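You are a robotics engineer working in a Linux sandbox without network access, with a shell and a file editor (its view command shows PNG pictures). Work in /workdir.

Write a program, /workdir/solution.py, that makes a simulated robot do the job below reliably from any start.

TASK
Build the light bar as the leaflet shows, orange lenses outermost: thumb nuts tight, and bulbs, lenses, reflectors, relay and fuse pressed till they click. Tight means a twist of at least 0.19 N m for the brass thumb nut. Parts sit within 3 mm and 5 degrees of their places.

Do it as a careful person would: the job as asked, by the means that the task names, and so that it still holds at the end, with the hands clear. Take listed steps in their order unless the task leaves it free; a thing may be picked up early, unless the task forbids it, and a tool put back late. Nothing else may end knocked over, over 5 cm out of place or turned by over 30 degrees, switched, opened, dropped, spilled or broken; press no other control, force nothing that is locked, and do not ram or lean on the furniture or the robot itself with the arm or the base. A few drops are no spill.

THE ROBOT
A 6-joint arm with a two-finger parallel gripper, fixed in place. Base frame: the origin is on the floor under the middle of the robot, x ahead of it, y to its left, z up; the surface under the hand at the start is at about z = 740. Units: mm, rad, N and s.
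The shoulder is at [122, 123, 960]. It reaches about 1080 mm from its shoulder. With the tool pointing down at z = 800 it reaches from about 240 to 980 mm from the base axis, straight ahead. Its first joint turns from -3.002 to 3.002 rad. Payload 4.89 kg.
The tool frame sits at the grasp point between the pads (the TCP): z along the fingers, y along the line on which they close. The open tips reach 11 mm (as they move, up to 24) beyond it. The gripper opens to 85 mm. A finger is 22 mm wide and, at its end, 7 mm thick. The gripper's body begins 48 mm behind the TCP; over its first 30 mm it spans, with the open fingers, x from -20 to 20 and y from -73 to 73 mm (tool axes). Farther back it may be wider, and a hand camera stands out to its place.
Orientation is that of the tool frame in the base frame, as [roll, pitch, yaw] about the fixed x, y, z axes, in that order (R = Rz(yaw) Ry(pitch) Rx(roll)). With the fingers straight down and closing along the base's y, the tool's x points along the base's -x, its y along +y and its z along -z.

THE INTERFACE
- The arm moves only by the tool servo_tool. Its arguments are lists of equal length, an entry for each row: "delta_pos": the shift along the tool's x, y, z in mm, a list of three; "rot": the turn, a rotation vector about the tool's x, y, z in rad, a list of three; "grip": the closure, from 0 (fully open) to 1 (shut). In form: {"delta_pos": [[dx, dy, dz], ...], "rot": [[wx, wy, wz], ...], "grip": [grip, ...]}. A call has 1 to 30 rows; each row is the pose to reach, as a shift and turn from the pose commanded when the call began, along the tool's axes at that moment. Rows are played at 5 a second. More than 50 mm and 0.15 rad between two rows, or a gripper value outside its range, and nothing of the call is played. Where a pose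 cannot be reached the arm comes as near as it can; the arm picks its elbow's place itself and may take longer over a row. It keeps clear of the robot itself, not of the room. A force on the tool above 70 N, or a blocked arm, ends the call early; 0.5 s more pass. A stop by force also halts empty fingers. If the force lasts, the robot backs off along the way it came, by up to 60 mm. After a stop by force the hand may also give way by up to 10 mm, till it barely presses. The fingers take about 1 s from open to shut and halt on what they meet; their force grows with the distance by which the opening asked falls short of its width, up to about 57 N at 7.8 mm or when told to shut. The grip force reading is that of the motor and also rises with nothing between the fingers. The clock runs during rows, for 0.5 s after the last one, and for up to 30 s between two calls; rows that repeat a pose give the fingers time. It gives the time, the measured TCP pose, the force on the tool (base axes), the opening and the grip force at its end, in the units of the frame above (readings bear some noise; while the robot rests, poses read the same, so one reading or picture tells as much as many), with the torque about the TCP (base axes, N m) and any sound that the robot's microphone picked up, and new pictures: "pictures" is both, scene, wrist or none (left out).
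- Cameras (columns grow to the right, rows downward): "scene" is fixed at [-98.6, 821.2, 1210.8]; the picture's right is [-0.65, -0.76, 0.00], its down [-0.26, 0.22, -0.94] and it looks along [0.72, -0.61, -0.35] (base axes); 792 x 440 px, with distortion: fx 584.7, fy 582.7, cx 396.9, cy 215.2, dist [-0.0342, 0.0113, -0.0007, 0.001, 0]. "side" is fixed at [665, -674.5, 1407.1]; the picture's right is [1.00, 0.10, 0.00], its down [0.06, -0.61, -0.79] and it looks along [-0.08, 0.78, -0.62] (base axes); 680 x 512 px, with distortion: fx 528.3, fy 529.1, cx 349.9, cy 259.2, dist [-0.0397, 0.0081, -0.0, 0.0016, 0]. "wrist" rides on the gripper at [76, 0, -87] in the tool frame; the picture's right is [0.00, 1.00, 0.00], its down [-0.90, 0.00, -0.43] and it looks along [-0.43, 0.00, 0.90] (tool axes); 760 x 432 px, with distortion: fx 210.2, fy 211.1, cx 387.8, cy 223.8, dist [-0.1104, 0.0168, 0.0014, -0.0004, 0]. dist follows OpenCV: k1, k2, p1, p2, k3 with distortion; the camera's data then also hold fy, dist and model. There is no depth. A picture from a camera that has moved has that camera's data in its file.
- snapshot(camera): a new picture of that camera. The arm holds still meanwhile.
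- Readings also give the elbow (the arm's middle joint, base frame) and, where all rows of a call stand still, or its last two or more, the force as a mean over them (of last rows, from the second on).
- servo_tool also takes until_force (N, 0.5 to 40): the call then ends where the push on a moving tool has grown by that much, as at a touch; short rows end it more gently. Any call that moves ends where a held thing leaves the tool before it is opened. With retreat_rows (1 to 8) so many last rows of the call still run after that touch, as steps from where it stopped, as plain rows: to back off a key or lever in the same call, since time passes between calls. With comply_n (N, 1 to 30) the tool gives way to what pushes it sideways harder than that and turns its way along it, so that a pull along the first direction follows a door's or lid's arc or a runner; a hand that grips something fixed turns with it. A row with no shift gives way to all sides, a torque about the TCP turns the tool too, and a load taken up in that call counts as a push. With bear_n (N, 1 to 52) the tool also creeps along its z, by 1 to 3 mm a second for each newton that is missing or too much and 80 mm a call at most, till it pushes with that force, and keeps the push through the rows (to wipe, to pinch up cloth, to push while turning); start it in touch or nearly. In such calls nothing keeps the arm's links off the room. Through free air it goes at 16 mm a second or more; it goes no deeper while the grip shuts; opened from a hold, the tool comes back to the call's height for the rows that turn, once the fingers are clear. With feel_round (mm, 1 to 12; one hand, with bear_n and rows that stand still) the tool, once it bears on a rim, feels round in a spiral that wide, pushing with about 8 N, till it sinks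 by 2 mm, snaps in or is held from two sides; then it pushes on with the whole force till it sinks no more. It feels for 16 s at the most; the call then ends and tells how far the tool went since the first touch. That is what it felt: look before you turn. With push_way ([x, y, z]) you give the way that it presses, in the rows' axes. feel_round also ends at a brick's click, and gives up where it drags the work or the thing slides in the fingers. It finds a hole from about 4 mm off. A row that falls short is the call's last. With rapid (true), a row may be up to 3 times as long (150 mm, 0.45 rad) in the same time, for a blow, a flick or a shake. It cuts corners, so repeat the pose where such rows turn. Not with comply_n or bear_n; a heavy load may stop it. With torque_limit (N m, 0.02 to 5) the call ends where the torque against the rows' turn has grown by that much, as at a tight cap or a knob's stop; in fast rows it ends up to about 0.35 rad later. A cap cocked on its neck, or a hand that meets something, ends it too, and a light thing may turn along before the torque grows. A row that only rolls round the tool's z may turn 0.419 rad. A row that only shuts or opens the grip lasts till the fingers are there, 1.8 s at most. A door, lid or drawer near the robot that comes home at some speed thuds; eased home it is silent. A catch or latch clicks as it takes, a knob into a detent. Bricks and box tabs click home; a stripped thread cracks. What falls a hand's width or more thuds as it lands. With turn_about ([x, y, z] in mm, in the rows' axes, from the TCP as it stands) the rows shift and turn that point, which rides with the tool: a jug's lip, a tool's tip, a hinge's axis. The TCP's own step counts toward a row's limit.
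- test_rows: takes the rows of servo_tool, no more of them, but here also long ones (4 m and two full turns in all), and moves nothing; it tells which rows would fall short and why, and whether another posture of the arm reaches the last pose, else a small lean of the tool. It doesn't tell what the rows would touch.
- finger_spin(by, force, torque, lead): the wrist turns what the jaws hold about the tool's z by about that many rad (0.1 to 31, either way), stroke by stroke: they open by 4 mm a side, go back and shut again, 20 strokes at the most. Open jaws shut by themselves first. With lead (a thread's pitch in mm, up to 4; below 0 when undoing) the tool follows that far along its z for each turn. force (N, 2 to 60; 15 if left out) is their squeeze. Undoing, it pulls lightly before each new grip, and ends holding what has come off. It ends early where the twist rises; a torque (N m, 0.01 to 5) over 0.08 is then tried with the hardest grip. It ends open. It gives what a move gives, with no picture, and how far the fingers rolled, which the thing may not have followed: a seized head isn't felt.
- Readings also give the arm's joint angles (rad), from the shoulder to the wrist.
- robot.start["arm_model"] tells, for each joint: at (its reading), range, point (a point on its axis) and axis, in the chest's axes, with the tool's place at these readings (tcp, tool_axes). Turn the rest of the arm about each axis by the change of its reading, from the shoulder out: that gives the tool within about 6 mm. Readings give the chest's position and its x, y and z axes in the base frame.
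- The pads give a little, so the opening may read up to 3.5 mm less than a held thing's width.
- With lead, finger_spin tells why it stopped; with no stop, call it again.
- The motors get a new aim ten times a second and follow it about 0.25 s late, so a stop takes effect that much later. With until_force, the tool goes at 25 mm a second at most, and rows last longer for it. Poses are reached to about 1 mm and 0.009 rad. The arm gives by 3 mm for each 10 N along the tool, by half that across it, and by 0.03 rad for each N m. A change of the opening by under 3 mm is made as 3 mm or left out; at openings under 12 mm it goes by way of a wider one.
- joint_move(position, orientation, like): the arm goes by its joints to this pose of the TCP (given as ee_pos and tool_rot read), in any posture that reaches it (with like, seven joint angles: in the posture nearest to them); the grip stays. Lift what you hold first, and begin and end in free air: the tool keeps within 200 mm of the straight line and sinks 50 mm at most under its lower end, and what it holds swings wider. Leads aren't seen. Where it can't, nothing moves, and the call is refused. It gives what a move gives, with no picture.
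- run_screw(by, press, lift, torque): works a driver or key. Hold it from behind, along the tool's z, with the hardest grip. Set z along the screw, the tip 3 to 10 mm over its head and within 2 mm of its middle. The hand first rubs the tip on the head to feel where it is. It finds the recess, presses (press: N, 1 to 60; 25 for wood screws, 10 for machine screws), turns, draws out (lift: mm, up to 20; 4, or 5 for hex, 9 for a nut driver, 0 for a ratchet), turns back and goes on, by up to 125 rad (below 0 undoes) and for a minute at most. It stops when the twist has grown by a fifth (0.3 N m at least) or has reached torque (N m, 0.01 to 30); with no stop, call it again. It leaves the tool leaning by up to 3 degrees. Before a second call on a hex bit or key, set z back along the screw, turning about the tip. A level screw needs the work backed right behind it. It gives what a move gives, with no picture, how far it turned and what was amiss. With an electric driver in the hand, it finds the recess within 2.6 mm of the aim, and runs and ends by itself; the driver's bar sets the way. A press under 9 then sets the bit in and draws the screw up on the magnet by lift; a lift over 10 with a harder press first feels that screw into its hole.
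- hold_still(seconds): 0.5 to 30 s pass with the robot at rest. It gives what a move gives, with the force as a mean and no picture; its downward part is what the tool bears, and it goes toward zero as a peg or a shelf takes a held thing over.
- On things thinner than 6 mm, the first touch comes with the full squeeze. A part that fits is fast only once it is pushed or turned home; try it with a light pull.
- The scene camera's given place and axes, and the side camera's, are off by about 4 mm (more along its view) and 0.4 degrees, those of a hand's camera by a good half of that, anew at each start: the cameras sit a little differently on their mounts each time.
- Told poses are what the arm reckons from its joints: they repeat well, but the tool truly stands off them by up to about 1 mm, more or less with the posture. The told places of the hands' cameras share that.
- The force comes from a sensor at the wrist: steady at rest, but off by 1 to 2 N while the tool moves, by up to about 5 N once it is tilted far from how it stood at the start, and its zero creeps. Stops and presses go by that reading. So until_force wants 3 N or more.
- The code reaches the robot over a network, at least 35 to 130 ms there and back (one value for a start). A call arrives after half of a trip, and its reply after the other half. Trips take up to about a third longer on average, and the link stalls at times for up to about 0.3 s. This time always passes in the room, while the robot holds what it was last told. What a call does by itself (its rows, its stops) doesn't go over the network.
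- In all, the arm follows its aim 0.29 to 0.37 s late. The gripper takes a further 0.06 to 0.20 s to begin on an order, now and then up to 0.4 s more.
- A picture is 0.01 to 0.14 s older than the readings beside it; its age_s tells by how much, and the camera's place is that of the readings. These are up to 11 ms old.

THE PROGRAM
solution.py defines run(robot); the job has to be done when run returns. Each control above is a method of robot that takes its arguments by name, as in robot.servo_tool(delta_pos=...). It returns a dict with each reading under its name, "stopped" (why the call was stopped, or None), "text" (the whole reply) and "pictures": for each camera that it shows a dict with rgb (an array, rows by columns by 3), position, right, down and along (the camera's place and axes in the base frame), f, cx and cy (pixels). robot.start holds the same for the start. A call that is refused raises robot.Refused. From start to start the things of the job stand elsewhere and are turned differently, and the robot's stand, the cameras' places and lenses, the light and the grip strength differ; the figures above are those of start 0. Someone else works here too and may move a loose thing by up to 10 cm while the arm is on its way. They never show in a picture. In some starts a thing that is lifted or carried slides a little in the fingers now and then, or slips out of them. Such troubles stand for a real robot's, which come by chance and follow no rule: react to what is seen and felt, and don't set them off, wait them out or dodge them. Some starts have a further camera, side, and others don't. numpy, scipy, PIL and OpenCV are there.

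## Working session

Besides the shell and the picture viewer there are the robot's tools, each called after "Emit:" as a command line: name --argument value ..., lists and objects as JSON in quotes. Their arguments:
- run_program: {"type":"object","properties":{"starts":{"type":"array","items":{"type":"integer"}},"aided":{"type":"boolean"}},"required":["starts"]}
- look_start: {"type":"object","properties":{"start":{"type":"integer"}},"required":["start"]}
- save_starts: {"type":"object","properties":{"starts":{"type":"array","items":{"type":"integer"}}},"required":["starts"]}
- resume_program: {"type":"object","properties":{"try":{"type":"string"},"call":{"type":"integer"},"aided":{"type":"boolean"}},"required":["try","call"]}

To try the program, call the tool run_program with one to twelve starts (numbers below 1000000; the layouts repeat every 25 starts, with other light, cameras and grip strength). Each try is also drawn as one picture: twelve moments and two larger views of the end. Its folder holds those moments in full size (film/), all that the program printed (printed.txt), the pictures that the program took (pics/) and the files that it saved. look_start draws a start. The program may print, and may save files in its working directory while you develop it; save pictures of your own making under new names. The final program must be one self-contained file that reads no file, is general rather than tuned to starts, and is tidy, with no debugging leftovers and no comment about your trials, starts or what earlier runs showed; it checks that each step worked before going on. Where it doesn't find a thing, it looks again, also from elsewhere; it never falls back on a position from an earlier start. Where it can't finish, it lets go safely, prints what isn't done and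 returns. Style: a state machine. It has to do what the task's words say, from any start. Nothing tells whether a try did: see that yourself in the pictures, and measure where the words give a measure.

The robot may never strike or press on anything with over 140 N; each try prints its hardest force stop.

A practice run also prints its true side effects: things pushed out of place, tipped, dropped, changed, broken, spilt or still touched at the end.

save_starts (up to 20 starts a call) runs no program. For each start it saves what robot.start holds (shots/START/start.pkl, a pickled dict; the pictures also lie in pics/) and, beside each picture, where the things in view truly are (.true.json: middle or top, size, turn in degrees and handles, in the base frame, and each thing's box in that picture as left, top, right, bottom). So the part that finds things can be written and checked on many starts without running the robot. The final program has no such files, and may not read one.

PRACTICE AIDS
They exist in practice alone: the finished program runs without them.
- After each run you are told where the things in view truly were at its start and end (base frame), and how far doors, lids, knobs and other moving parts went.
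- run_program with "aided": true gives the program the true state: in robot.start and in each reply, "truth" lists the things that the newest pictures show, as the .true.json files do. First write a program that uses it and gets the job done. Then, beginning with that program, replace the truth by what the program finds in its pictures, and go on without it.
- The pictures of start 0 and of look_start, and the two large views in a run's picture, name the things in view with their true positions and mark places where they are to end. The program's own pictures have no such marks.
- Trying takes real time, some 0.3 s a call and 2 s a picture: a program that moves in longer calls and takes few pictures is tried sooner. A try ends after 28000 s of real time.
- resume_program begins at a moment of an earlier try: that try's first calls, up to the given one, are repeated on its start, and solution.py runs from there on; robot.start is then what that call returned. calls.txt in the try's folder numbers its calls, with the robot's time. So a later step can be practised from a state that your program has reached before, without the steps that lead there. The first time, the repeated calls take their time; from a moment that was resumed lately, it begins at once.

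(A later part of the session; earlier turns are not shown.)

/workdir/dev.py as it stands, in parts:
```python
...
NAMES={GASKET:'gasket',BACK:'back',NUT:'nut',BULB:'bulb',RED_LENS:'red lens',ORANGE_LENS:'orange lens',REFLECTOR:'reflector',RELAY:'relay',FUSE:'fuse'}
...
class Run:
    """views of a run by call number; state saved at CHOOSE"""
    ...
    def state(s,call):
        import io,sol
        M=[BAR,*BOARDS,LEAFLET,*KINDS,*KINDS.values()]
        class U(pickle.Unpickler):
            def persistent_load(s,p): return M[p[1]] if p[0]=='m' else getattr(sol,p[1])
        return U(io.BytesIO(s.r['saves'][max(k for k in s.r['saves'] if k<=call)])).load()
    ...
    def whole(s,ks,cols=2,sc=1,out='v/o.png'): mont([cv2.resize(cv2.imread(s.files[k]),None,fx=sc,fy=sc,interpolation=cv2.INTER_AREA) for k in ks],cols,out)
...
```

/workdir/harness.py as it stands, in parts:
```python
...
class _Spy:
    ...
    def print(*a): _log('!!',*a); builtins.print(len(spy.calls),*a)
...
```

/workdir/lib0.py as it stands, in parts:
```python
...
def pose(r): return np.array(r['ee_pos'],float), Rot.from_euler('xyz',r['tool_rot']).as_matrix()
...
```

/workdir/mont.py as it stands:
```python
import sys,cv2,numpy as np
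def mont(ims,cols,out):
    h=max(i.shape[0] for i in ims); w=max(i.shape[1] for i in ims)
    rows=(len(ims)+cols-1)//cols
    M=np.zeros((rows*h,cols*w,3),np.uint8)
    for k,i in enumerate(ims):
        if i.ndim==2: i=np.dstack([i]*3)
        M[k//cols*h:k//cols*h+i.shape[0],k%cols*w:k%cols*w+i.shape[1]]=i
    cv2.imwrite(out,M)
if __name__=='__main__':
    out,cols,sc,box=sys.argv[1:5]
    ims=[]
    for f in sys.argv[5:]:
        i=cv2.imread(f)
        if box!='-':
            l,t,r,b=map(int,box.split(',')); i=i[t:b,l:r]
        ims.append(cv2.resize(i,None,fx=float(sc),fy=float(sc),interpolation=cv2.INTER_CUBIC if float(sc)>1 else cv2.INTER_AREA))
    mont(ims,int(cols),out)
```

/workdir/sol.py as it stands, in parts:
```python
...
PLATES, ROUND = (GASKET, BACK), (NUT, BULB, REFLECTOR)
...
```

```bash
cd /workdir && cat src/45_sweep.py src/50_find.py
```

```text
# ---------------------------------------------------------------- finding large flat things

def edge_layers(rgb, painted):
    """A picture's edges, as the cosine and sine of twice their normal's angle, and where it has a paint."""
    dx, dy = (cv2.Sobel(np.log(rgb + 20), -1, *order) for order in ((0, 1), (1, 0)))
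    xx, xy, yy = dot(dx, dx), dot(dx, dy), dot(dy, dy)
    return np.float32(np.stack([(xx - yy) / (xx + yy + 0.2), 2 * xy / (xx + yy + 0.2), painted], axis=-1))


def plan_view(views, points, paint, known):
    """The edge layers of a level grid of points. Nearer views count more; known things are left out."""
    total, weights = np.zeros(points.shape), np.full(points.shape[:2], 1e-3)
    for view in views:
        shown = ndimage.binary_erosion(view.shows(points), iterations=2, border_value=1)
        layers = edge_layers(view.sample(view.project(points)), view.lookup(points, view.paints) & paint > 0)
        weight = shown * (300 / norm(points - view.eye)) ** 6
        total += layers * weight[..., None]
        weights += weight
    for thing in known:
        total[thing.spans(points, 4)] = 0
    return cv2.GaussianBlur(np.float32(total / weights[..., None]), (0, 0), 0.7)


def stencil(model, stance, level, cell, paint):
    """What plan_view would show of the model's edges at that level and of its paint, about the origin."""
    half = int(norm(apply(stance, model.corners)[:, :2]).max() / cell) + 2
    points, ways = apply(stance, model.points), model.ways @ stance[:3, :3].T
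    shown = (np.abs(points[:, 2] - level) < 2) & (np.abs(ways[:, 2]) < 0.01)
    angles, shares = 2 * heading(ways[shown].T), model.lengths[shown] / model.lengths[shown].sum()
    skin = apply(stance, model.skin[(model.paints == paint) & (model.normals @ stance[2, :3] > 0.3)])
    layers = np.zeros((2 * half + 1, 2 * half + 1, 3), np.float32)
    for k, (places, values) in enumerate([(points[shown], -np.cos(angles) * shares),
                                          (points[shown], -np.sin(angles) * shares), (skin, 0.3 / len(skin))]):
        np.add.at(layers[..., k], tuple(np.round(places[:, :2] / cell).astype(int).T + half), values)
    return layers


def sweep(model, stance, level, views, zone, known, cell, count):
    """The likeliest poses of a model anywhere within a zone's points and turned any way about the upright.
    `stance` lifts it to its height, and `level` is the height of the edges to go by."""
    paint = np.bincount(model.paints).argmax()
    low, high = zone[:, :2].min(0) - model.radius, zone[:, :2].max(0) + model.radius
    grid = np.mgrid[low[0]:high[0]:cell, low[1]:high[1]:cell].transpose(1, 2, 0)
    plan = plan_view(views, np.insert(grid, 2, level, axis=-1), paint, known)
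    best, yaws = np.zeros(grid.shape[:2]), np.zeros(grid.shape[:2])
    for yaw in np.arange(0, 2 * np.pi, 2.5 * cell / model.radius):
        shape = stencil(model, turn(Z, yaw) @ stance, level, cell, paint)
        score = np.pad(cv2.matchTemplate(plan, shape, cv2.TM_CCORR), len(shape) // 2)
        yaws[score > best] = yaw
        best = np.maximum(best, score)
    peaks = np.argwhere((best == ndimage.maximum_filter(best, 9)) & (best > 0.25))
    peaks = sorted(map(tuple, peaks), key=lambda peak: -best[peak])[:count]
    return [shift(*grid[peak], 0) @ turn(Z, yaws[peak]) @ stance for peak in peaks]


def locate(model, stance, level, views, zone, known):
    """The best match for a thing that stands on the table, either way round; None where nothing looks like it."""
    found = []
    for pose, yaw in itertools.product(sweep(model, stance, level, views, zone, known, 5, 3), (0, np.pi)):
        thing = Thing(model, about(pose[:3, 3], turn(Z, yaw)) @ pose)
        near = sorted(views, key=lambda view: norm(view.eye - pose[:3, 3]))[:6]
        thing.likeness = likeness(thing, near, (), SLIDING, (7, 5, 3, 2))
        found.append(thing)
    return max(found, key=lambda thing: thing.likeness, default=None)


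def thickness(plate):
    return plate.solids[0].profile[-1, 0]


def faces(poses, view):
    """Which poses of a plate turn its top to the camera. Seen edge on, any straight line would pass for one."""
    return dot(poses[..., :3, 2], unit(view.eye - poses[..., :3, 3])) > 0.35


def rummage(model, guess, views, known):
    """The likeliest poses of a plate that lies anyhow near a guessed pose, by random steps toward blurred edges."""
    chance, paint = np.random.default_rng(0), np.bincount(model.paints).argmax()
    on_top = np.flatnonzero((model.points[:, 2] >= thickness(model)) & (np.abs(model.ways[:, 2]) < 0.01))
    on_rim = model.solids[0].within(model.points[on_top], 0) < 0.5
    lines = np.concatenate([chance.choice(on_top[on_rim], 30, False), chance.choice(on_top[~on_rim], 30, False)])
    inner = np.array([(x, y, thickness(model)) for x in (-66, -52, 0, 52, 66) for y in (-18, 18)])
    samples = np.vstack([model.points[lines], model.points[lines] + model.ways[lines], inner])
    sharp = {view: edge_layers(view.rgb, view.paints & paint > 0) for view in views}
    for (view, layers), thing in itertools.product(sharp.items(), known):
        for pixel in view.project(apply(thing.pose, thing.model.points[Tracing(thing, view, ()).index])):
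            cv2.circle(layers, np.int32(pixel + 0.5), 2, (0, 0, 0), -1)

    def scores(poses, blurred):
        points, total = samples @ poses[:, :3, :3].transpose(0, 2, 1) + poses[:, None, :3, 3], 0
        for view, layers in blurred.items():
            pixels, ahead, painted = np.split(view.project(points), [len(lines), 2 * len(lines)], axis=1)
            edges, angles = view.sample(pixels, layers), 2 * heading((ahead - pixels).T).T
            total += (edges[..., 0] * np.cos(angles) - edges[..., 1] * np.sin(angles)).clip(0, 1).mean(1)
            total += 0.3 * view.sample(painted, layers)[..., 2].mean(1)
        return total * (points[..., 2].min(1) > TABLE_Z) * (sum(faces(poses, view) for view in views) > 1)

    for spread, roll in ((0.2, 0), (0.4, 0), (1, 0), (1, 0), (0.3, 1.7), (0.5, 1.7), (1, 1.7)):
        poses = np.array([shift(*guess[:2, 3] + spread * chance.uniform(-70, 70, 2), TABLE_Z + chance.uniform(0, 45))
                          @ turn(chance.normal(0, 0.15, 3)) @ turn(Z, heading(guess[:3, 0]) + 1.6 * spread * yaw)
                          @ turn(X, roll * share) for yaw, share in chance.uniform(-1, 1, (3000, 2))])
        stages, merits = ((12, 200), (9, 120), (7, 80), (5, 50), (4, 30), (3, 20), (2, 12), (1.5, 8)), None
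        for blur, kept in stages if spread == 1 else stages[2:]:
            blurred = {view: cv2.GaussianBlur(layers, (0, 0), blur) * np.float32([0.6 * blur, 0.6 * blur, 1])
                       for view, layers in sharp.items()}
            merits = scores(poses, blurred) if merits is None else merits
            steps = 0.5 * blur * np.array([1, 1, 0.7, 0.016, 0.016, 0.02])
            poses, merits = evolve(poses[np.argsort(-merits)[:kept]], 2400 // kept, chance, model.middle, steps,
                                   lambda tries: scores(tries, blurred))
        yield poses[merits.argmax()]


def confirm_plate(model, pose, views, others):
    """The plate as the views show it near a pose; None if they don't, or show the other kind of plate."""
    merits = {}
    for rival in PLATES:
        plate = Thing(rival, pose @ shift(Z * (thickness(model) - thickness(rival))))
        merits[plate] = merit(plate, views, others, (7, 5, 3, 2))
    plate = max(merits, key=merits.get)
    return plate if plate.model is model and plate.likeness > FAIR + 0.1 else None


# ---------------------------------------------------------------- finding small coloured things

class Search:
    """What is needed to tell a small part by its colour and to guess how it lies. `ups` are the
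    directions of its frame that point up where it lies flat."""

    def __init__(self, model, paint, ups):
        self.model, self.bit = model, BITS[paint]
        own = model.skin[model.paints == self.bit]
        self.heart, self.size = Z * np.percentile(own[:, 2], [25, 75]).mean(), np.ptp(own, axis=0)
        painted = np.flatnonzero(model.paints != BITS["any"])
        self.chosen = np.random.default_rng(0).permutation(painted)[:130]
        self.patch = model.patch * len(painted) / len(self.chosen)
        self.rests = [np.array([turn(Z, yaw * DEG) @ swing(up, Z) @ shift(-self.heart)
                                for yaw in range(0, 360 if up[2] == 0 else 1 if model in ROUND else 180, 15)])
                      for up in ups]

    def cover(self, poses, layers):
        """For each pose, the area in mm2 that would have the right colour less that which wouldn't."""
        turns = poses[:, :3, :3].transpose(0, 2, 1)
        points = self.model.skin[self.chosen] @ turns + poses[:, None, :3, 3]
        normals, paints, total = self.model.normals[self.chosen] @ turns, self.model.paints[self.chosen], 0
        for view, layer in layers.items():
            bits = view.lookup(points, layer)
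            worth = np.select([bits & paints > 0, bits & BITS["any"] > 0, bits == BITS["taken"]], [1, 0.5, 0], -1)
            facing = np.maximum(normals @ unit(view.eye - points[0, 0]), 0)
            total = total + worth * facing @ np.where(paints == self.bit, 1, 0.5)
        return total * self.patch / len(layers)

    def shows_colour(self, thing, layers):
        seen = [(view, *skin_seen(thing, view)) for view in layers]
        bits = np.concatenate([view.lookup(points[paints == self.bit], layers[view]) for view, points, paints in seen])
        return np.count_nonzero(bits & self.bit) > 0.3 * len(bits)

    def climb(self, poses, layers, freedom, count):
        """Betters the poses' cover by random steps, and returns the best few that differ, with their cover."""
        chance, covers = np.random.default_rng(1), self.cover(poses, layers)
        for kept, spread in ((8, 4), (8, 3), (6, 2), (4, 1.5), (3, 0.8)):
            poses = poses[np.argsort(-covers)[:kept * count]]
            poses, covers = evolve(poses, 40 * count // len(poses), chance, self.heart, spread * np.array(freedom),
                                   lambda tries: self.cover(tries, layers))
        distinct = []
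        for k in np.argsort(-covers):
            if not any(alike(self.model, poses[k], pose, 25 * DEG) and abs(pose[2, 3] - poses[k, 2, 3]) < 4
                       for _, pose in distinct):
                distinct.append((covers[k], poses[k]))
        return distinct[:count]

    def flat_guesses(self, point, ray, layers):
        for rests in self.rests:
            heights = TABLE_Z + np.array([0, BOARD_TOP, BAR_TOP]) - apply(rests[0], self.model.corners)[:, 2].min()
            poses = np.vstack([shift(point + ray * (height - point[2]) / ray[2]) @ rests for height in heights])
            yield from self.climb(poses, layers, [1, 1, 0, 0, 0, 0.03], 2)

    def tumbled_guesses(self, point, ray, layers):
        turns = [frame(rotation) @ shift(-self.heart) for rotation in Rotation.random(100, 0).as_matrix()]
        return self.climb(shift(point) @ np.vstack([turns, *self.rests]), layers, [1, 1, 1, 0.04, 0.04, 0.04], 4)

    def mixups(self, pose):
        """The poses that the coloured body could be mistaken for."""
        found = [pose]
        for swap in Rotation.create_group("O").as_matrix():
            other = pose @ about(self.heart, frame(swap))
            same_shape = np.all(np.abs(np.abs(swap @ self.size) - self.size) < 9)
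            if same_shape and not any(alike(self.model, other, earlier, 0.1) for earlier in found):
                found.append(other)
        return found[1:]

    def tilts(self, pose):
        """The poses that colour alone hardly tells from this one: tilted or, for a nut, lying any way round."""
        found = [pose @ about(self.heart, turn(axis, tilt)) for axis in (X, Y, Z) for tilt in (-0.5, -0.25, 0.25, 0.5)]
        if self.model is NUT:
            found += [shift(apply(pose - rest, NUT.middle)) @ rest for rest in self.rests[-1]]
        return found


SEARCHES = {search.model: search for search in [
    Search(RED_LENS, "red", [Z, X, Y]), Search(REFLECTOR, "red", [Z]), Search(ORANGE_LENS, "orange", [Z, X, Y]),
    Search(RELAY, "blue", [-Z, X]), Search(NUT, "brass", [Z, -Z, X]), Search(FUSE, "yellow", [Z, X, Y]),
    Search(BULB, "yellow", [Z, -Z, X])]}
BLOBS = [BITS["red"], BITS["orange"], BITS["blue"], BITS["brass"] | BITS["yellow"]]


def alike(model, pose, other, limit):
    """Whether two poses are turned the same way, given that each part looks the same after half a turn."""
    return angle_between(pose[:3, 2], other[:3, 2]) < limit and (
        model in ROUND or abs(pose[:3, 0] @ other[:3, 0]) > np.cos(limit))


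def turn_along_print(relay, views, others):
    """The blades of a relay may be hidden, but they run the way of the white print on its top."""
    ends = np.array([(x, y, RELAY_TOP + 0.3) for x in (-9, -7, -5, 5, 7, 9) for y in (-2, 0, 2)])
    turned = relay.pose @ turn(Z, np.pi / 2)
    points, reds = np.vstack([apply(relay.pose, ends), apply(turned, ends)]), np.zeros(2)
    for view in views:
        if unit(view.eye - points[0]) @ relay.pose[:3, 2] > 0.35 and visible(points, view, others).all():
            reds += view.sample(view.project(points))[:, 0].reshape(2, -1).mean(1)
    if reds[1] > 1.1 * reds[0]:
        relay.pose = turned


def identify(point, ray, searches, layers, others, hint=None):
    """The part that best explains the colour seen along a ray through a point, if any does."""
    views, results = list(layers), [(0, Thing(None, None), None)]
    others = [other for other in others if norm(other.middle - point) < other.model.radius + 50]

    def attempt(search, pose):
        thing = Thing(search.model, pose)
        worth = merit(thing, views, others, (5, 3, 2)) * max(search.cover(thing.pose[None], layers)[0], 0) ** 0.3
        if thing.model in (RED_LENS, ORANGE_LENS) and thing.pose[2, 2] < 0.5:
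            worth *= 0.75
        if thing.cloud[:, 2].min() > TABLE_Z - 4 and search.shows_colour(thing, layers):
            results.append((worth, thing, search))
            results.sort(key=lambda result: -result[0])

    if hint is not None:
        attempt(searches[0], hint)
    for guess in (Search.flat_guesses, Search.tumbled_guesses, Search.flat_guesses):
        guesses = [(cover, search, pose) for search in searches for cover, pose in guess(search, point, ray, layers)]
        most = max(cover for cover, _, _ in guesses)
        for cover, search, pose in guesses:
            if cover > max(0.5 * most, 25):
                attempt(search, pose)
        _, thing, search = results[0]
        for pose in search.mixups(thing.pose) if thing.likeness > 0.3 else ():
            attempt(search, pose)
        _, thing, search = results[0]
        sure = 1.5 * GOOD if thing.model is BULB else GOOD  # a bulb matches well even end for end
        if thing.likeness > sure or most < 25 or (search is None and guess is Search.tumbled_guesses):
            break
        if search:
            point, ray = apply(thing.pose, search.heart), Z
    for vary in (Search.tilts, Search.mixups) if 0.25 < thing.likeness < GOOD else ():
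        _, thing, search = results[0]
        for pose in vary(search, thing.pose):
            attempt(search, pose)
    thing = results[0][1]
    if thing.model is RELAY:
        turn_along_print(thing, views, others)
    return thing if thing.likeness > FAIR else None


def blot(layers, thing):
    """Marks what a known thing hides, or shows of its own colour, as taken."""
    for view, layer in layers.items():
        mask = np.zeros(layer.shape, np.uint8)
        if thing.model in SEARCHES:
            groups = [thing.model.corners]
        else:
            brass = thing.model.skin[thing.model.paints == BITS["brass"]]
            groups = [point + 3 * np.vstack([X, Y, -X, -Y]) for point in brass]
        for group in groups:
            if apply(inverse(view.camera) @ thing.pose, group[0])[2] > 10:
                cv2.fillConvexPoly(mask, cv2.convexHull(np.int32(view.project(apply(thing.pose, group)) + 0.5)), 1)
        layer[cv2.dilate(mask, np.ones((5, 5))) > 0] = BITS["taken"]


def open_layers(views, known):
    """The paints that each view shows, with the known things blotted out."""
    layers = {view: view.paints.copy() for view in views}
    for thing in known:
        blot(layers, thing)
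    return layers


def blob_rays(view, layer, bits):
    """The rays through the middle of each patch of a colour, with its glare and holes filled in."""
    mask = layer & bits > 0
    mask = ndimage.binary_dilation(ndimage.binary_erosion(mask), iterations=8, mask=mask | (layer & BITS["any"] > 0))
    depth = cv2.distanceTransform(np.uint8(ndimage.binary_fill_holes(mask)), cv2.DIST_L2, 3)
    labels = ndimage.label(depth > 1.3)[0]
    for k, (rows, columns) in enumerate(ndimage.find_objects(labels), 1):
        inner = depth[rows, columns] * (labels[rows, columns] == k)
        yield view.ray(np.argwhere(inner > 0.9 * inner.max()).mean(0)[::-1] + (columns.start, rows.start))


def discover(views, known, searched):
    """Finds the small parts that the views show besides the known things, at points that `searched` admits."""
    layers, found = open_layers(views, known), []
    for bits in BLOBS:
        searches, tried = [search for search in SEARCHES.values() if search.bit & bits], []
        for view in views:
            for ray in blob_rays(view, layers[view], bits):
                line = view.eye + np.outer((TABLE_Z + np.arange(4, 50, 2) - view.eye[2]) / min(ray[2], -0.1), ray)
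                near = {other: layers[other] for other in nearest(views, line[6])} if searched(line[6]) else {}
                if view not in near or len(near) < 2:
                    continue
                paints = np.array([other.lookup(line, layer) for other, layer in near.items()])
                votes = np.mean(paints & (bits | BITS["any"]) > 0, axis=0)
                point = line[votes == votes.max()][:12].mean(0)
                if votes.max() < 0.5 or any(norm(point - place) < 6 for place in tried):
                    continue
                tried.append(point)
                thing = identify(point, ray, searches, near, known + found)
                if thing and all(norm(thing.middle - other.middle) > 12 for other in known + found):
                    found.append(thing)
                    blot(layers, thing)
    return found


def recognise(thing, views, others):
    """The thing as new views show it at about its known place, or None if it isn't there.
    A poor match may turn out to be another part of like colour."""
    if thing.model in PLATES:
        return confirm_plate(thing.model, thing.pose, views, others)
    search, layers = SEARCHES[thing.model], open_layers(views, others)
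    heart = apply(thing.pose, search.heart)
    seen = identify(heart, Z, [search], layers, others, thing.pose)
    if seen and seen.likeness < GOOD:
        bits = next(bits for bits in BLOBS if bits & search.bit)
        rivals = [other for other in SEARCHES.values() if other.bit & bits and other is not search]
        return identify(heart, Z, [search, *rivals], layers, others, seen.pose) if rivals else seen
    return seen


def find_in_hand(model, in_hand, skew, view):
    """A held part as the view shows it. The fingers leave it free only to slide and turn between them, unless they
    took it with a skew, some of which may be left. Of a round part, only a shift across the view can be told."""
    pads, expected = apply(view.tool, Z * (finger_tip(view.opening) - 6)), view.tool @ in_hand
    across, play = view.tool[:3, 1], 0.003 + abs(skew) / 2
    side = unit(np.cross(across, pads - view.eye))
    sight = np.cross(side, across)
    deep, swivel = (0.1, 0.004) if model in ROUND else (0.5, 0.03)
    stiffness = leeway(0.5, 0.2 + 20 * abs(skew), deep, play, swivel, play, axes=np.column_stack([side, across, sight]))

    def fitted(change, reaches):
        thing = Thing(model, change @ expected)
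        thing.likeness = likeness(thing, [view], (), stiffness, reaches)
        return thing

    changes = [about(pads, turn(Z, -share * skew)) for share in (0.3, 0.6, 1) if skew]
    if model in ROUND:
        changes += [shift(slide * side) for slide in np.arange(-10, 11, 2)]
    else:
        changes += [shift(slide * side + depth * sight) @ about(pads, turn(across, tilt / model.radius))
                    for slide, depth in ((0, 0), (4, 0), (-4, 0), (0, 5), (5, 6), (-5, 6), (0, -5))
                    for tilt in (0, -4, 4)]
    held = fitted(np.eye(4), (3, 2, 2))
    reaches = (3, 2) if model in ROUND else (6, 4, 2)
    slid = max((fitted(change, reaches) for change in changes), key=lambda thing: thing.likeness)
    slid = fitted(slid.pose @ inverse(expected), (3, 2, 2))
    return slid if slid.likeness > 1.15 * held.likeness + 0.05 else held
```

```bash
cd /workdir && sed -n 148,172p runs/052_start189/log.txt; grep -n "" runs/052_start189/calls.txt | sed -n 150,170p | cut -c1-160; cat > t47.py <<'E'
from dev import *
r=Run('052_start189'); print(sorted(r.files)[-45:], sorted(r.r['saves'])[-20:])
st=r.state(165); b=st[0]
for t in b.loose:
    if t.model in PLATES: print(NAMES[t.model],t.middle,t.pose[:3,2],t.pose[:3,0],t.likeness)
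ks=[k for k in sorted(r.files) if 151<k<=170]
r.whole(ks[:6],2)
E
OMP_NUM_THREADS=1 python t47.py
```

```text
   #90 t296 servo4P  [869.4, -134.0, 850.4] F[0.1, 0.1, 0.4] Mz-0.01 w85.1 g0.0  
   #91 t297 servo5P  [947.6, -234.0, 905.1] F[-0.3, 0.4, 0.7] Mz0.01 w85.1 g0.2  
   part [ 875.27 -134.75  757.88] z[0. 0. 1.] 1.46 move 2.0 final=True skew 0 lean 7,7 w56.0 open72 tip[ 0.73  0.   -3.56]
PICK right gasket @91 real466
   #92 t303 servo12P  [875.5, -137.1, 837.5] F[0.7, 0.4, 0.6] Mz0.0 w72.5 g0.0  
   like gasket 1.65 d[-0.24  0.27  0.17] r[-0.01 -0.    0.03]
   #93 t307 servo13 {'until_force': 5.0} [874.8, -136.5, 771.9] F[0.4, 0.3, 0.9] Mz0.0 w72.5 g0.0  
   #94 t308 servo1  [874.8, -136.5, 772.3] F[0.3, 0.4, 0.8] Mz0.01 w55.9 g52.9  
ALIGN right gasket @94 real473
   #95 t309 servo3 {'until_force': 40} [874.9, -136.4, 786.2] F[0.3, 0.7, 0.0] Mz-0.01 w55.9 g53.5  
   #96 t313 servo15P  [821.1, 82.6, 809.0] F[0.6, 0.2, 0.1] Mz0.01 w55.9 g53.1  
   held 1.54 d[-0.05 -0.05  0.23] r[-0.02 -0.07 -0.09] at[820.94  84.6  794.92]
   like bar 1.60 d[-0.5   0.02  0.01] r[-0.    0.    0.04]
   #97 t314 servo2P {'until_force': 5.0} [820.8, 81.5, 800.5] F[0.7, 0.5, 0.4] Mz0.0 w55.9 g53.0  
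   held 1.56 d[ 0.09 -0.    0.07] r[-0.   -0.16 -0.01] at[820.63  83.6  786.37]
   like bar 1.58 d[ 0.3  -0.1   0.02] r[-0.    0.   -0.01]
   #98 t315 servo1  [820.4, 81.6, 797.3] F[0.6, 0.6, 0.7] Mz0.02 w55.9 g53.4  
INSERT right gasket @98 real483
   TEST DROP seat [-2.35  1.79  0.  ]
   #99 t316 servo1  [818.2, 83.4, 797.7] F[0.8, 0.5, 0.4] Mz0.0 w55.9 g52.8  
   #100 t317 servo1  [818.2, 83.4, 797.7] F[0.9, 0.1, 0.3] Mz0.0 w65.5 g0.0  
   #101 t318 servo1  [818.2, 83.5, 809.6] F[0.5, 0.3, 0.1] Mz-0.02 w65.5 g0.0  
   #102 t320 servo1  [816.5, 83.3, 811.0] F[-5.7, -0.2, 5.3] Mz0.03 w3.9 g51.8  
!! right gasket: the part has slipped out
RECOVER right gasket @102 real488
150:150 454.6 s servo_tool
151:151 456.4 s servo_tool
152:152 458.2 s servo_tool
153:153 459.3 s servo_tool
154:154 462.3 s servo_tool
155:155 464.2 s servo_tool
156:156 466.2 s servo_tool
157:157 470.1 s servo_tool
158:158 471.8 s servo_tool
159:159 473.4 s servo_tool
160:160 483.3 s servo_tool
161:161 484.7 s servo_tool
162:162 486.0 s servo_tool
163:163 504.2 s servo_tool
164:164 508.0 s servo_tool
165:165 509.5 s servo_tool
166:166 512.5 s servo_tool
167:167 514.2 s servo_tool
168:168 515.5 s servo_tool
169:169 536.1 s servo_tool
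170:170 539.9 s servo_tool
[163, 166, 167, 168, 169, 172, 173, 174, 175, 178, 179, 180, 181, 184, 185, 186, 187, 190, 191, 192, 193, 196, 197, 198, 199, 202, 203, 204, 205, 208, 209, 210, 211, 214, 215, 216, 217, 220, 221, 222, 223, 226, 227, 228, 229] [104, 108, 111, 123, 137, 152, 156, 159, 164, 170, 176, 182, 188, 194, 200, 206, 212, 218, 224, 230]
back [ 789.84 -134.53  755.17] [0. 0. 1.] [-0.  1. -0.] 1.3336907765703507
back [882.29 362.18 746.53] [-0.  0.  1.] [-0.1   0.99 -0.  ] 1.2735875017787186
```

View /workdir/v/o.png

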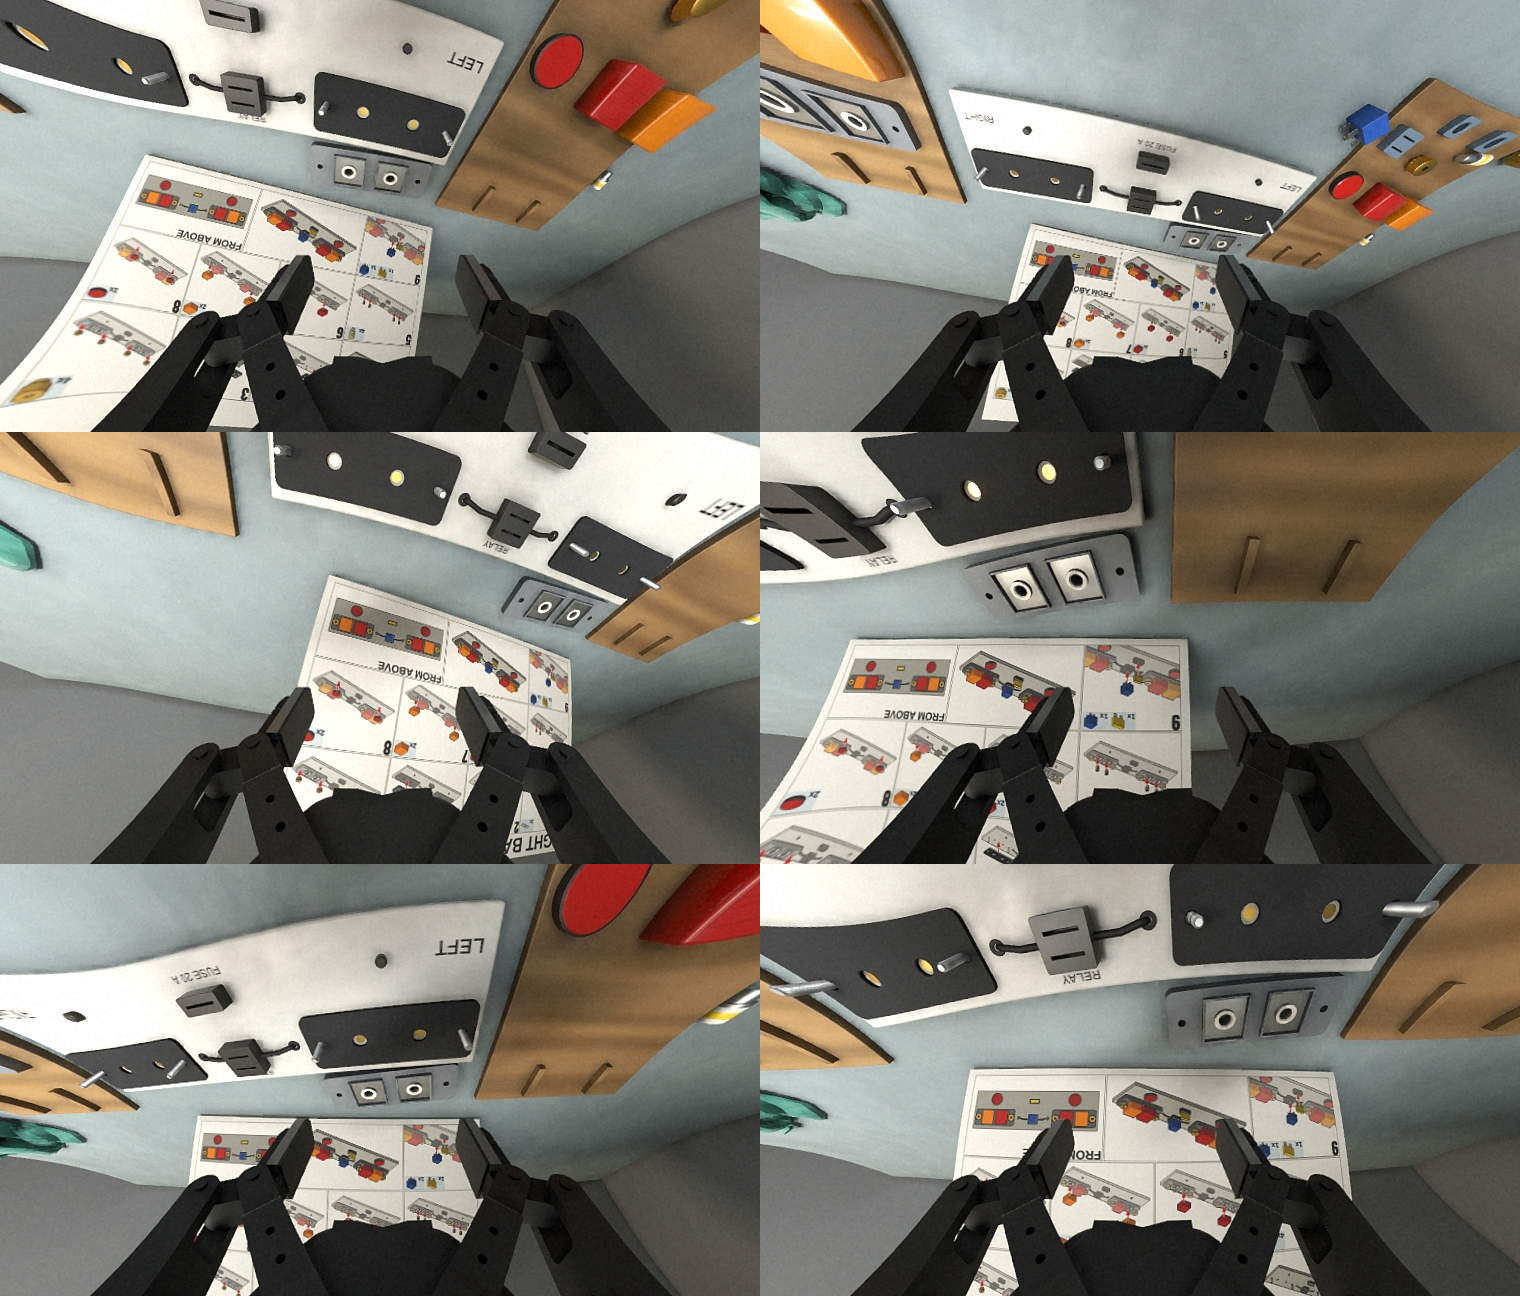

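```bash
cd /workdir && awk '/@159/,/@183/' runs/052_start189/log.txt | cut -c1-190; awk '/@15[0-9]/,0' runs/052_start186/log.txt | grep -A7 "   part " | tail -30 | cut -c1-190
```

```text
INSPECT left lamp back @159 real683
   #160 t483 servo10P  [867.0, 484.9, 838.5] F[0.9, -0.4, 0.1] Mz0.04 w85.1 g0.0  
   #161 t485 servo4P  [879.4, 356.7, 838.4] F[0.5, 0.3, 0.0] Mz0.0 w85.1 g0.2  
   #162 t486 servo3P  [948.3, 360.4, 838.5] F[0.4, 0.1, 0.0] Mz-0.03 w85.1 g0.1  
   part [882.29 362.18 746.53] z[-0.  0.  1.] 1.27 move 3.3 final=True skew 5 lean 7,7 w56.0 open68 tip[-42.38   0.     2.  ]
PICK left lamp back @162 real711
   #163 t504 servo10P  [886.4, 322.9, 836.4] F[0.1, 0.7, 0.7] Mz0.0 w68.1 g0.0  
   like lamp back 1.13 d[-0.15 -0.35 -0.06] r[-0.01 -0.   -0.04]
   #164 t508 servo16 {'until_force': 5.0} [885.9, 322.5, 771.3] F[-0.4, 0.5, 1.5] Mz0.0 w68.1 g0.9 stopped in row 16: the force on the tool changed by as much  
!! left lamp back: the fingers met something on their way down
RECOVER left lamp back @164 real726
INSPECT left lamp back @164 real726
   #165 t510 servo4  [886.1, 322.6, 838.0] F[-0.4, 0.5, 0.4] Mz0.01 w68.1 g0.0  
   #166 t512 servo12P  [928.8, 477.4, 837.9] F[0.3, -0.1, -0.1] Mz-0.01 w85.1 g0.1  
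   #167 t514 servo5P  [877.7, 359.8, 838.5] F[0.5, 0.0, -0.2] Mz-0.01 w85.1 g0.0  
   #168 t516 servo3P  [940.9, 299.8, 838.3] F[0.5, 0.4, 0.2] Mz-0.03 w85.1 g0.1  
   part [882.36 361.94 746.53] z[ 0. -0.  1.] 1.19 move 5.8 final=True skew 5 lean -22,-22 w56.0 open75 tip[-69.66  -0.     5.9 ]
PICK left lamp back @168 real766
   #169 t536 servo16P  [889.7, 300.5, 837.8] F[-0.4, 1.0, 0.8] Mz0.07 w75.2 g0.0  
   like lamp back 1.23 d[-0.41 -0.43 -0.4 ] r[0.06 0.02 0.03]
   #170 t540 servo15 {'until_force': 5.0} [888.6, 299.9, 770.9] F[-0.4, 0.9, 2.0] Mz0.04 w75.2 g0.5 stopped in row 15: the force on the tool changed by as much  
!! left lamp back: the fingers met something on their way down
RECOVER left lamp back @170 real783
INSPECT left lamp back @170 real783
   #171 t541 servo4  [888.7, 300.2, 838.5] F[-0.7, 0.7, 0.6] Mz0.04 w75.2 g0.0  
   #172 t544 servo12P  [942.4, 421.2, 838.6] F[0.2, -0.5, 0.5] Mz0.0 w85.1 g0.0  
   #173 t546 servo4P  [877.0, 362.0, 838.9] F[0.2, 0.0, 0.0] Mz0.0 w85.1 g0.0  
   #174 t547 servo4P  [963.0, 268.2, 838.1] F[0.2, -0.1, 0.2] Mz-0.02 w85.1 g0.0  
   part [882.28 362.   746.53] z[ 0. -0.  1.] 1.23 move 3.8 final=True skew 16 lean -14,-14 w56.0 open74 tip[-55.84  -0.     3.49]
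PICK left lamp back @174 real878
   #175 t580 servo10P  [889.7, 312.6, 837.1] F[-0.2, 0.6, 0.6] Mz0.01 w74.1 g0.1  
   like lamp back 1.21 d[-0.41 -0.24 -0.13] r[ 0.03  0.01 -0.01]
   #176 t584 servo17 {'until_force': 5.0} [889.4, 312.1, 770.6] F[-0.5, 0.8, 2.2] Mz0.0 w74.1 g0.0 stopped in row 17: the force on the tool changed by as much  
!! left lamp back: the fingers met something on their way down
RECOVER left lamp back @176 real902
INSPECT left lamp back @176 real902
   #177 t586 servo4  [889.2, 312.1, 837.7] F[-0.1, 0.4, 0.6] Mz0.02 w74.1 g0.0  
   #178 t590 servo19P  [867.6, 484.7, 839.4] F[1.3, -0.2, -0.2] Mz0.02 w85.1 g0.1  
   #179 t592 servo4P  [878.9, 357.5, 838.5] F[1.0, 0.8, -0.2] Mz0.0 w85.1 g0.0  
   #180 t593 servo4P  [966.3, 367.0, 878.1] F[0.6, 0.1, -0.3] Mz-0.02 w85.1 g0.0  
   part [882.27 362.12 746.53] z[ 0. -0.  1.] 1.28 move 6.4 final=True skew 16 lean -29,-29 w56.0 open69 tip[-29.01   0.     9.4 ]
PICK left lamp back @180 real1013
   #181 t627 servo19P  [877.9, 342.3, 837.8] F[-0.4, 1.1, 0.7] Mz0.03 w69.2 g0.1  
   like lamp back 1.15 d[-0.42 -0.24 -0.34] r[ 0.02 -0.01  0.05]
   #182 t631 servo16 {'until_force': 5.0} [877.5, 341.4, 773.2] F[-0.8, 0.8, 1.7] Mz0.06 w69.2 g0.3 stopped in row 16: the force on the tool changed by as much  
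!! left lamp back: the fingers met something on their way down
RECOVER left lamp back @182 real1036
INSPECT left lamp back @182 real1036
   #183 t633 servo4  [877.4, 341.5, 838.7] F[-0.7, 1.0, 0.6] Mz0.04 w69.2 g0.1  
   #184 t636 servo14P  [928.1, 477.1, 838.6] F[0.7, 0.0, -0.1] Mz-0.01 w85.1 g0.0  
   #185 t638 servo5P  [877.4, 360.1, 839.0] F[1.0, 0.3, -0.2] Mz-0.01 w85.1 g0.0  
   #186 t639 servo3P  [941.6, 299.6, 838.4] F[0.3, 0.5, 0.1] Mz-0.05 w85.1 g0.1  
   part [882.36 362.08 746.53] z[ 0. -0.  1.] 1.22 move 3.7 final=True skew 22 lean -22,-22 w56.0 open84 tip[-42.04   0.     4.81]
PICK left lamp back @186 real1093
   #187 t672 servo14P  [883.1, 327.4, 837.3] F[-0.2, 0.6, 0.7] Mz0.03 w85.1 g0.1  
   like lamp back 1.12 d[-0.44 -0.25 -0.4 ] r[ 0.04  0.   -0.03]
   #188 t676 servo16 {'until_force': 5.0} [883.0, 326.8, 771.7] F[-0.8, 1.3, 2.1] Mz0.02 w85.1 g0.1 stopped in row 16: the force on the tool changed by as much  
!! left lamp back: the fingers met something on their way down
RECOVER left lamp back @188 real1116
INSPECT left lamp back @188 real1116
   #189 t678 servo4  [883.0, 326.8, 838.2] F[-0.6, 1.1, 0.3] Mz0.01 w85.1 g0.1  
   #190 t680 servo10P  [943.0, 421.3, 838.8] F[-0.1, 0.3, 0.2] Mz-0.03 w85.1 g0.2  
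   #191 t682 servo4P  [876.7, 362.7, 839.3] F[0.2, 0.4, 0.3] Mz-0.03 w85.1 g0.0  
   #192 t683 servo4P  [963.4, 268.1, 838.7] F[-0.2, 0.6, 0.7] Mz-0.03 w85.1 g0.1  
   part [882.21 362.02 746.53] z[-0.  0.  1.] 1.25 move 3.3 final=True skew 5 lean 7,7 w56.0 open68 tip[-42.38   0.     2.  ]
PICK left lamp back @192 real1287
   #193 t717 servo16P  [886.1, 322.5, 835.9] F[0.1, 0.7, 0.9] Mz0.0 w68.1 g0.1  
   like lamp back 1.16 d[-0.03 -0.27 -0.06] r[-0.02 -0.   -0.  ]
   #194 t721 servo17 {'until_force': 5.0} [886.3, 322.6, 771.3] F[-0.5, 0.6, 1.8] Mz0.05 w68.1 g0.4 stopped in row 17: the force on the tool changed by as much  
!! left lamp back: the fingers met something on their way down
RECOVER left lamp back @194 real1306
INSPECT left lamp back @194 real1306
   #195 t723 servo4  [886.2, 322.7, 836.9] F[-0.5, 0.8, 0.5] Mz0.0 w68.1 g0.0  
   #196 t725 servo10P  [867.2, 485.2, 839.0] F[1.2, 0.2, -0.3] Mz0.0 w85.1 g0.1  
   #197 t727 servo4P  [879.0, 357.4, 838.2] F[0.8, 0.6, -0.1] Mz-0.02 w85.1 g0.0  
   #198 t728 servo4P  [966.7, 366.7, 878.4] F[0.2, 0.4, 0.0] Mz-0.05 w85.1 g0.0  
   part [882.11 362.44 746.53] z[0. 0. 1.] 1.12 move 6.1 final=True skew 5 lean -22,-22 w56.0 open63 tip[-69.73  -0.     5.72]
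PICK left lamp back @198 real1325
   #199 t745 servo19P  [888.3, 300.1, 837.8] F[-0.7, 1.4, 1.2] Mz0.07 w63.2 g0.1  
   like lamp back 1.04 d[-0.17 -0.02  0.23] r[-0.09  0.    0.15]
   #200 t749 servo16 {'until_force': 5.0} [888.6, 300.6, 767.6] F[-1.1, 1.1, 2.1] Mz0.08 w63.2 g0.6 stopped in row 16: the force on the tool changed by as much  
!! left lamp back: the fingers met something on their way down
RECOVER left lamp back @200 real1338
INSPECT left lamp back @200 real1338
   #201 t751 servo4  [888.4, 300.5, 837.7] F[-0.9, 1.3, 0.6] Mz0.05 w63.2 g0.0  
   #202 t754 servo16P  [928.6, 477.0, 839.0] F[0.4, 0.3, 0.1] Mz-0.03 w85.1 g0.0  
   #203 t756 servo5P  [877.4, 360.7, 838.8] F[0.6, 1.0, 0.0] Mz-0.06 w85.1 g0.0  
   #204 t758 servo3P  [941.1, 300.1, 838.5] F[0.5, 0.4, 0.3] Mz-0.03 w85.1 g0.0  
   part [882.3  361.95 746.53] z[ 0. -0.  1.] 1.24 move 3.8 final=True skew 16 lean -14,-14 w56.0 open74 tip[-55.84  -0.     3.49]
PICK left lamp back @204 real1417
   #205 t791 servo14P  [889.1, 312.3, 838.3] F[-0.3, 1.3, 0.5] Mz0.02 w74.1 g0.1  
   like lamp back 1.20 d[-0.45 -0.05 -0.08] r[0.01 0.01 0.01]
   #206 t795 servo17 {'until_force': 5.0} [889.1, 311.8, 770.6] F[-0.9, 0.8, 1.8] Mz0.02 w74.1 g0.1 stopped in row 17: the force on the tool changed by as much  
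!! left lamp back: the fingers met something on their way down
RECOVER left lamp back @206 real1436
INSPECT left lamp back @206 real1436
   #207 t796 servo4  [888.9, 312.0, 838.1] F[-0.3, 1.1, 0.4] Mz0.0 w74.1 g0.2  
   #208 t799 servo10P  [942.6, 421.8, 838.5] F[-0.2, 0.1, 0.2] Mz-0.02 w85.1 g0.1  
   #209 t801 servo4P  [877.0, 362.0, 839.2] F[0.0, 0.5, 0.0] Mz-0.02 w85.1 g0.0  
   #210 t802 servo4P  [963.4, 267.9, 838.8] F[-0.5, 0.8, 0.3] Mz-0.03 w85.1 g0.0  
   part [882.16 362.09 746.53] z[ 0. -0.  1.] 1.24 move 3.4 final=True skew 22 lean -14,-14 w56.0 open84 tip[-42.4    0.     3.43]
PICK left lamp back @210 real1494
   #211 t835 servo10P  [884.0, 324.8, 837.9] F[-0.5, 0.6, 0.8] Mz0.01 w85.1 g0.0  
   like lamp back 1.13 d[-0.14 -0.13 -0.2 ] r[ 0.   -0.01  0.01]
   #212 t839 servo16 {'until_force': 5.0} [884.0, 324.5, 770.7] F[-0.8, 0.9, 2.0] Mz0.0 w85.1 g0.7 stopped in row 16: the force on the tool changed by as much  
!! left lamp back: the fingers met something on their way down
RECOVER left lamp back @212 real1513
INSPECT left lamp back @212 real1513
   #213 t840 servo4  [883.9, 324.5, 838.1] F[-0.8, 0.5, 0.3] Mz0.0 w85.1 g0.2  
   #214 t844 servo19P  [868.1, 484.9, 838.6] F[0.7, 0.2, -0.1] Mz0.0 w85.1 g0.1  
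   #215 t846 servo4P  [878.9, 357.8, 839.1] F[0.4, 0.6, 0.1] Mz-0.04 w85.1 g0.1  
   #216 t847 servo3P  [948.0, 360.4, 839.1] F[0.5, 0.5, 0.1] Mz-0.04 w85.1 g0.1  
   part [882.23 362.21 746.56] z[ 0. -0.  1.] 1.32 move 3.3 final=True skew 5 lean 7,7 w56.0 open68 tip[-42.38   0.     1.98]
PICK left lamp back @216 real1696
   #217 t880 servo10P  [886.4, 323.1, 836.6] F[-0.3, 1.2, 1.0] Mz0.02 w68.1 g0.0  
   like lamp back 1.17 d[ 0.08 -0.38 -0.05] r[-0.01 -0.   -0.02]
   #218 t884 servo17 {'until_force': 5.0} [886.1, 321.8, 771.4] F[-0.8, 0.7, 1.7] Mz0.01 w68.1 g0.6 stopped in row 17: the force on the tool changed by as much  
!! left lamp back: the fingers met something on their way down
RECOVER left lamp back @218 real1715
INSPECT left lamp back @218 real1715
   #219 t885 servo4  [886.1, 322.3, 836.6] F[-0.5, 0.8, 0.1] Mz0.02 w68.1 g0.2  
   #220 t888 servo12P  [928.5, 477.1, 838.7] F[0.3, 0.3, 0.1] Mz-0.02 w85.1 g0.1  
   #221 t890 servo5P  [877.0, 360.1, 839.1] F[0.0, 0.3, 0.3] Mz-0.03 w85.1 g0.0  
   #222 t891 servo3P  [941.3, 300.4, 839.0] F[0.1, 0.3, 0.1] Mz-0.03 w85.1 g0.2  
   part [882.56 362.35 746.53] z[-0. -0.  1.] 1.18 move 6.9 final=True skew 12 lean -37,-37 w56.0 open67 tip[-30.52   0.    10.01]
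PICK left lamp back @222 real1761
   #223 t925 servo16P  [879.9, 343.9, 837.6] F[-0.8, 0.9, 1.3] Mz0.09 w67.2 g0.1  
   like lamp back 1.21 d[-0.4  -0.73 -0.07] r[-0.02  0.01 -0.02]
   #224 t929 servo15 {'until_force': 5.0} [879.1, 342.5, 773.5] F[-1.4, 1.1, 2.1] Mz0.11 w67.2 g0.8 stopped in row 15: the force on the tool changed by as much  
!! left lamp back: the fingers met something on their way down
RECOVER left lamp back @224 real1779
INSPECT left lamp back @224 real1779
   #225 t930 servo4  [878.9, 342.2, 837.3] F[-1.3, 1.2, 1.1] Mz0.1 w67.2 g0.0  
   #226 t933 servo12P  [943.4, 421.3, 838.4] F[-0.4, 0.0, 0.5] Mz0.0 w85.1 g0.0  
   #227 t935 servo4P  [877.5, 361.9, 839.2] F[-0.3, 0.1, 0.5] Mz-0.01 w85.1 g0.1  
   #228 t936 servo4P  [963.6, 268.4, 839.0] F[0.2, 0.5, 0.3] Mz0.0 w85.1 g0.1  
   part [882.19 362.22 746.53] z[-0. -0.  1.] 1.00 move 3.6 final=True skew 22 lean -14,-14 w56.0 open84 tip[-51.64  -0.     3.69]
PICK left lamp back @228 real1853
   #229 t969 servo10P  [888.4, 316.6, 838.4] F[-0.2, 0.9, 0.9] Mz0.02 w85.1 g0.2  
   like lamp back 1.21 d[-0.23 -0.3  -0.15] r[ 0.01 -0.02  0.08]
   #230 t973 servo16 {'until_force': 5.0} [888.8, 316.3, 766.8] F[-0.6, 1.1, 1.9] Mz0.02 w85.1 g0.1 stopped in row 16: the force on the tool changed by as much  
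!! left lamp back: the fingers met something on their way down
RECOVER left lamp back @230 real1872
FINISH left lamp back @230 real1872
   #231 t974 servo4  [888.7, 316.3, 838.2] F[-0.7, 0.7, 1.0] Mz0.01 w85.1 g0.1  
   #232 t978 servo13  [508.3, 172.0, 991.3] F[0.2, 0.6, 1.1] Mz0.01 w85.1 g0.0  
!! Not done: left lamp back, right lamp back
!! left lamp back: the fingers met something on their way down
RECOVER left lamp back @209 real1526
INSPECT left lamp back @209 real1526
--
   part [868.88 399.67 747.01] z[-0.  0.  1.] 1.05 move 4.0 final=True skew 12 lean 15,15 w56.0 open67 tip[-55.84   0.     3.49]
PICK left lamp back @213 real1580
   #214 t852 servo10P  [865.5, 349.3, 838.5] F[-0.6, 0.1, -0.2] Mz-0.01 w67.0 g0.0  
   like lamp back 0.99 d[ 0.19 -0.02 -0.04] r[-0.01  0.   -0.03]
   #215 t856 servo16 {'until_force': 5.0} [865.8, 349.6, 772.9] F[-1.1, -0.3, -0.6] Mz0.0 w67.3 g0.7 stopped in row 16: the force on the tool changed by as much  
!! left lamp back: the fingers met something on their way down
RECOVER left lamp back @215 real1595
INSPECT left lamp back @215 real1595
--
   part [869.09 399.57 747.01] z[ 0. -0.  1.] 1.02 move 3.6 final=True skew 5 lean 7,7 w56.0 open63 tip[-45.4    0.     2.05]
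PICK left lamp back @219 real1730
   #220 t896 servo10P  [864.9, 356.6, 837.2] F[-0.3, -1.2, -0.9] Mz-0.01 w62.6 g0.1  
   like lamp back 0.97 d[ 0.05  0.03 -0.05] r[-0.02  0.01 -0.02]
   #221 t900 servo16 {'until_force': 5.0} [865.5, 356.7, 773.0] F[-0.3, 0.2, 0.4] Mz0.0 w63.4 g0.1 stopped in row 16: the force on the tool changed by as much  
!! left lamp back: the fingers met something on their way down
RECOVER left lamp back @221 real1749
INSPECT left lamp back @221 real1749
--
   part [869.2  399.61 747.01] z[ 0. -0.  1.] 1.04 move 3.6 final=True skew 5 lean 7,7 w56.0 open63 tip[-45.4    0.     2.05]
PICK left lamp back @225 real1833
   #226 t942 servo14P  [865.2, 357.4, 837.8] F[0.2, -0.6, -1.1] Mz-0.02 w62.6 g0.1  
   like lamp back 0.99 d[-0.01 -0.01 -0.06] r[-0.03  0.01 -0.02]
   #227 t946 servo17 {'until_force': 5.0} [865.0, 356.9, 773.2] F[0.5, -0.1, 0.1] Mz-0.01 w62.6 g0.2 stopped in row 16: the force on the tool changed by as much  
!! left lamp back: the fingers met something on their way down
RECOVER left lamp back @227 real1852
FINISH left lamp back @227 real1852
```

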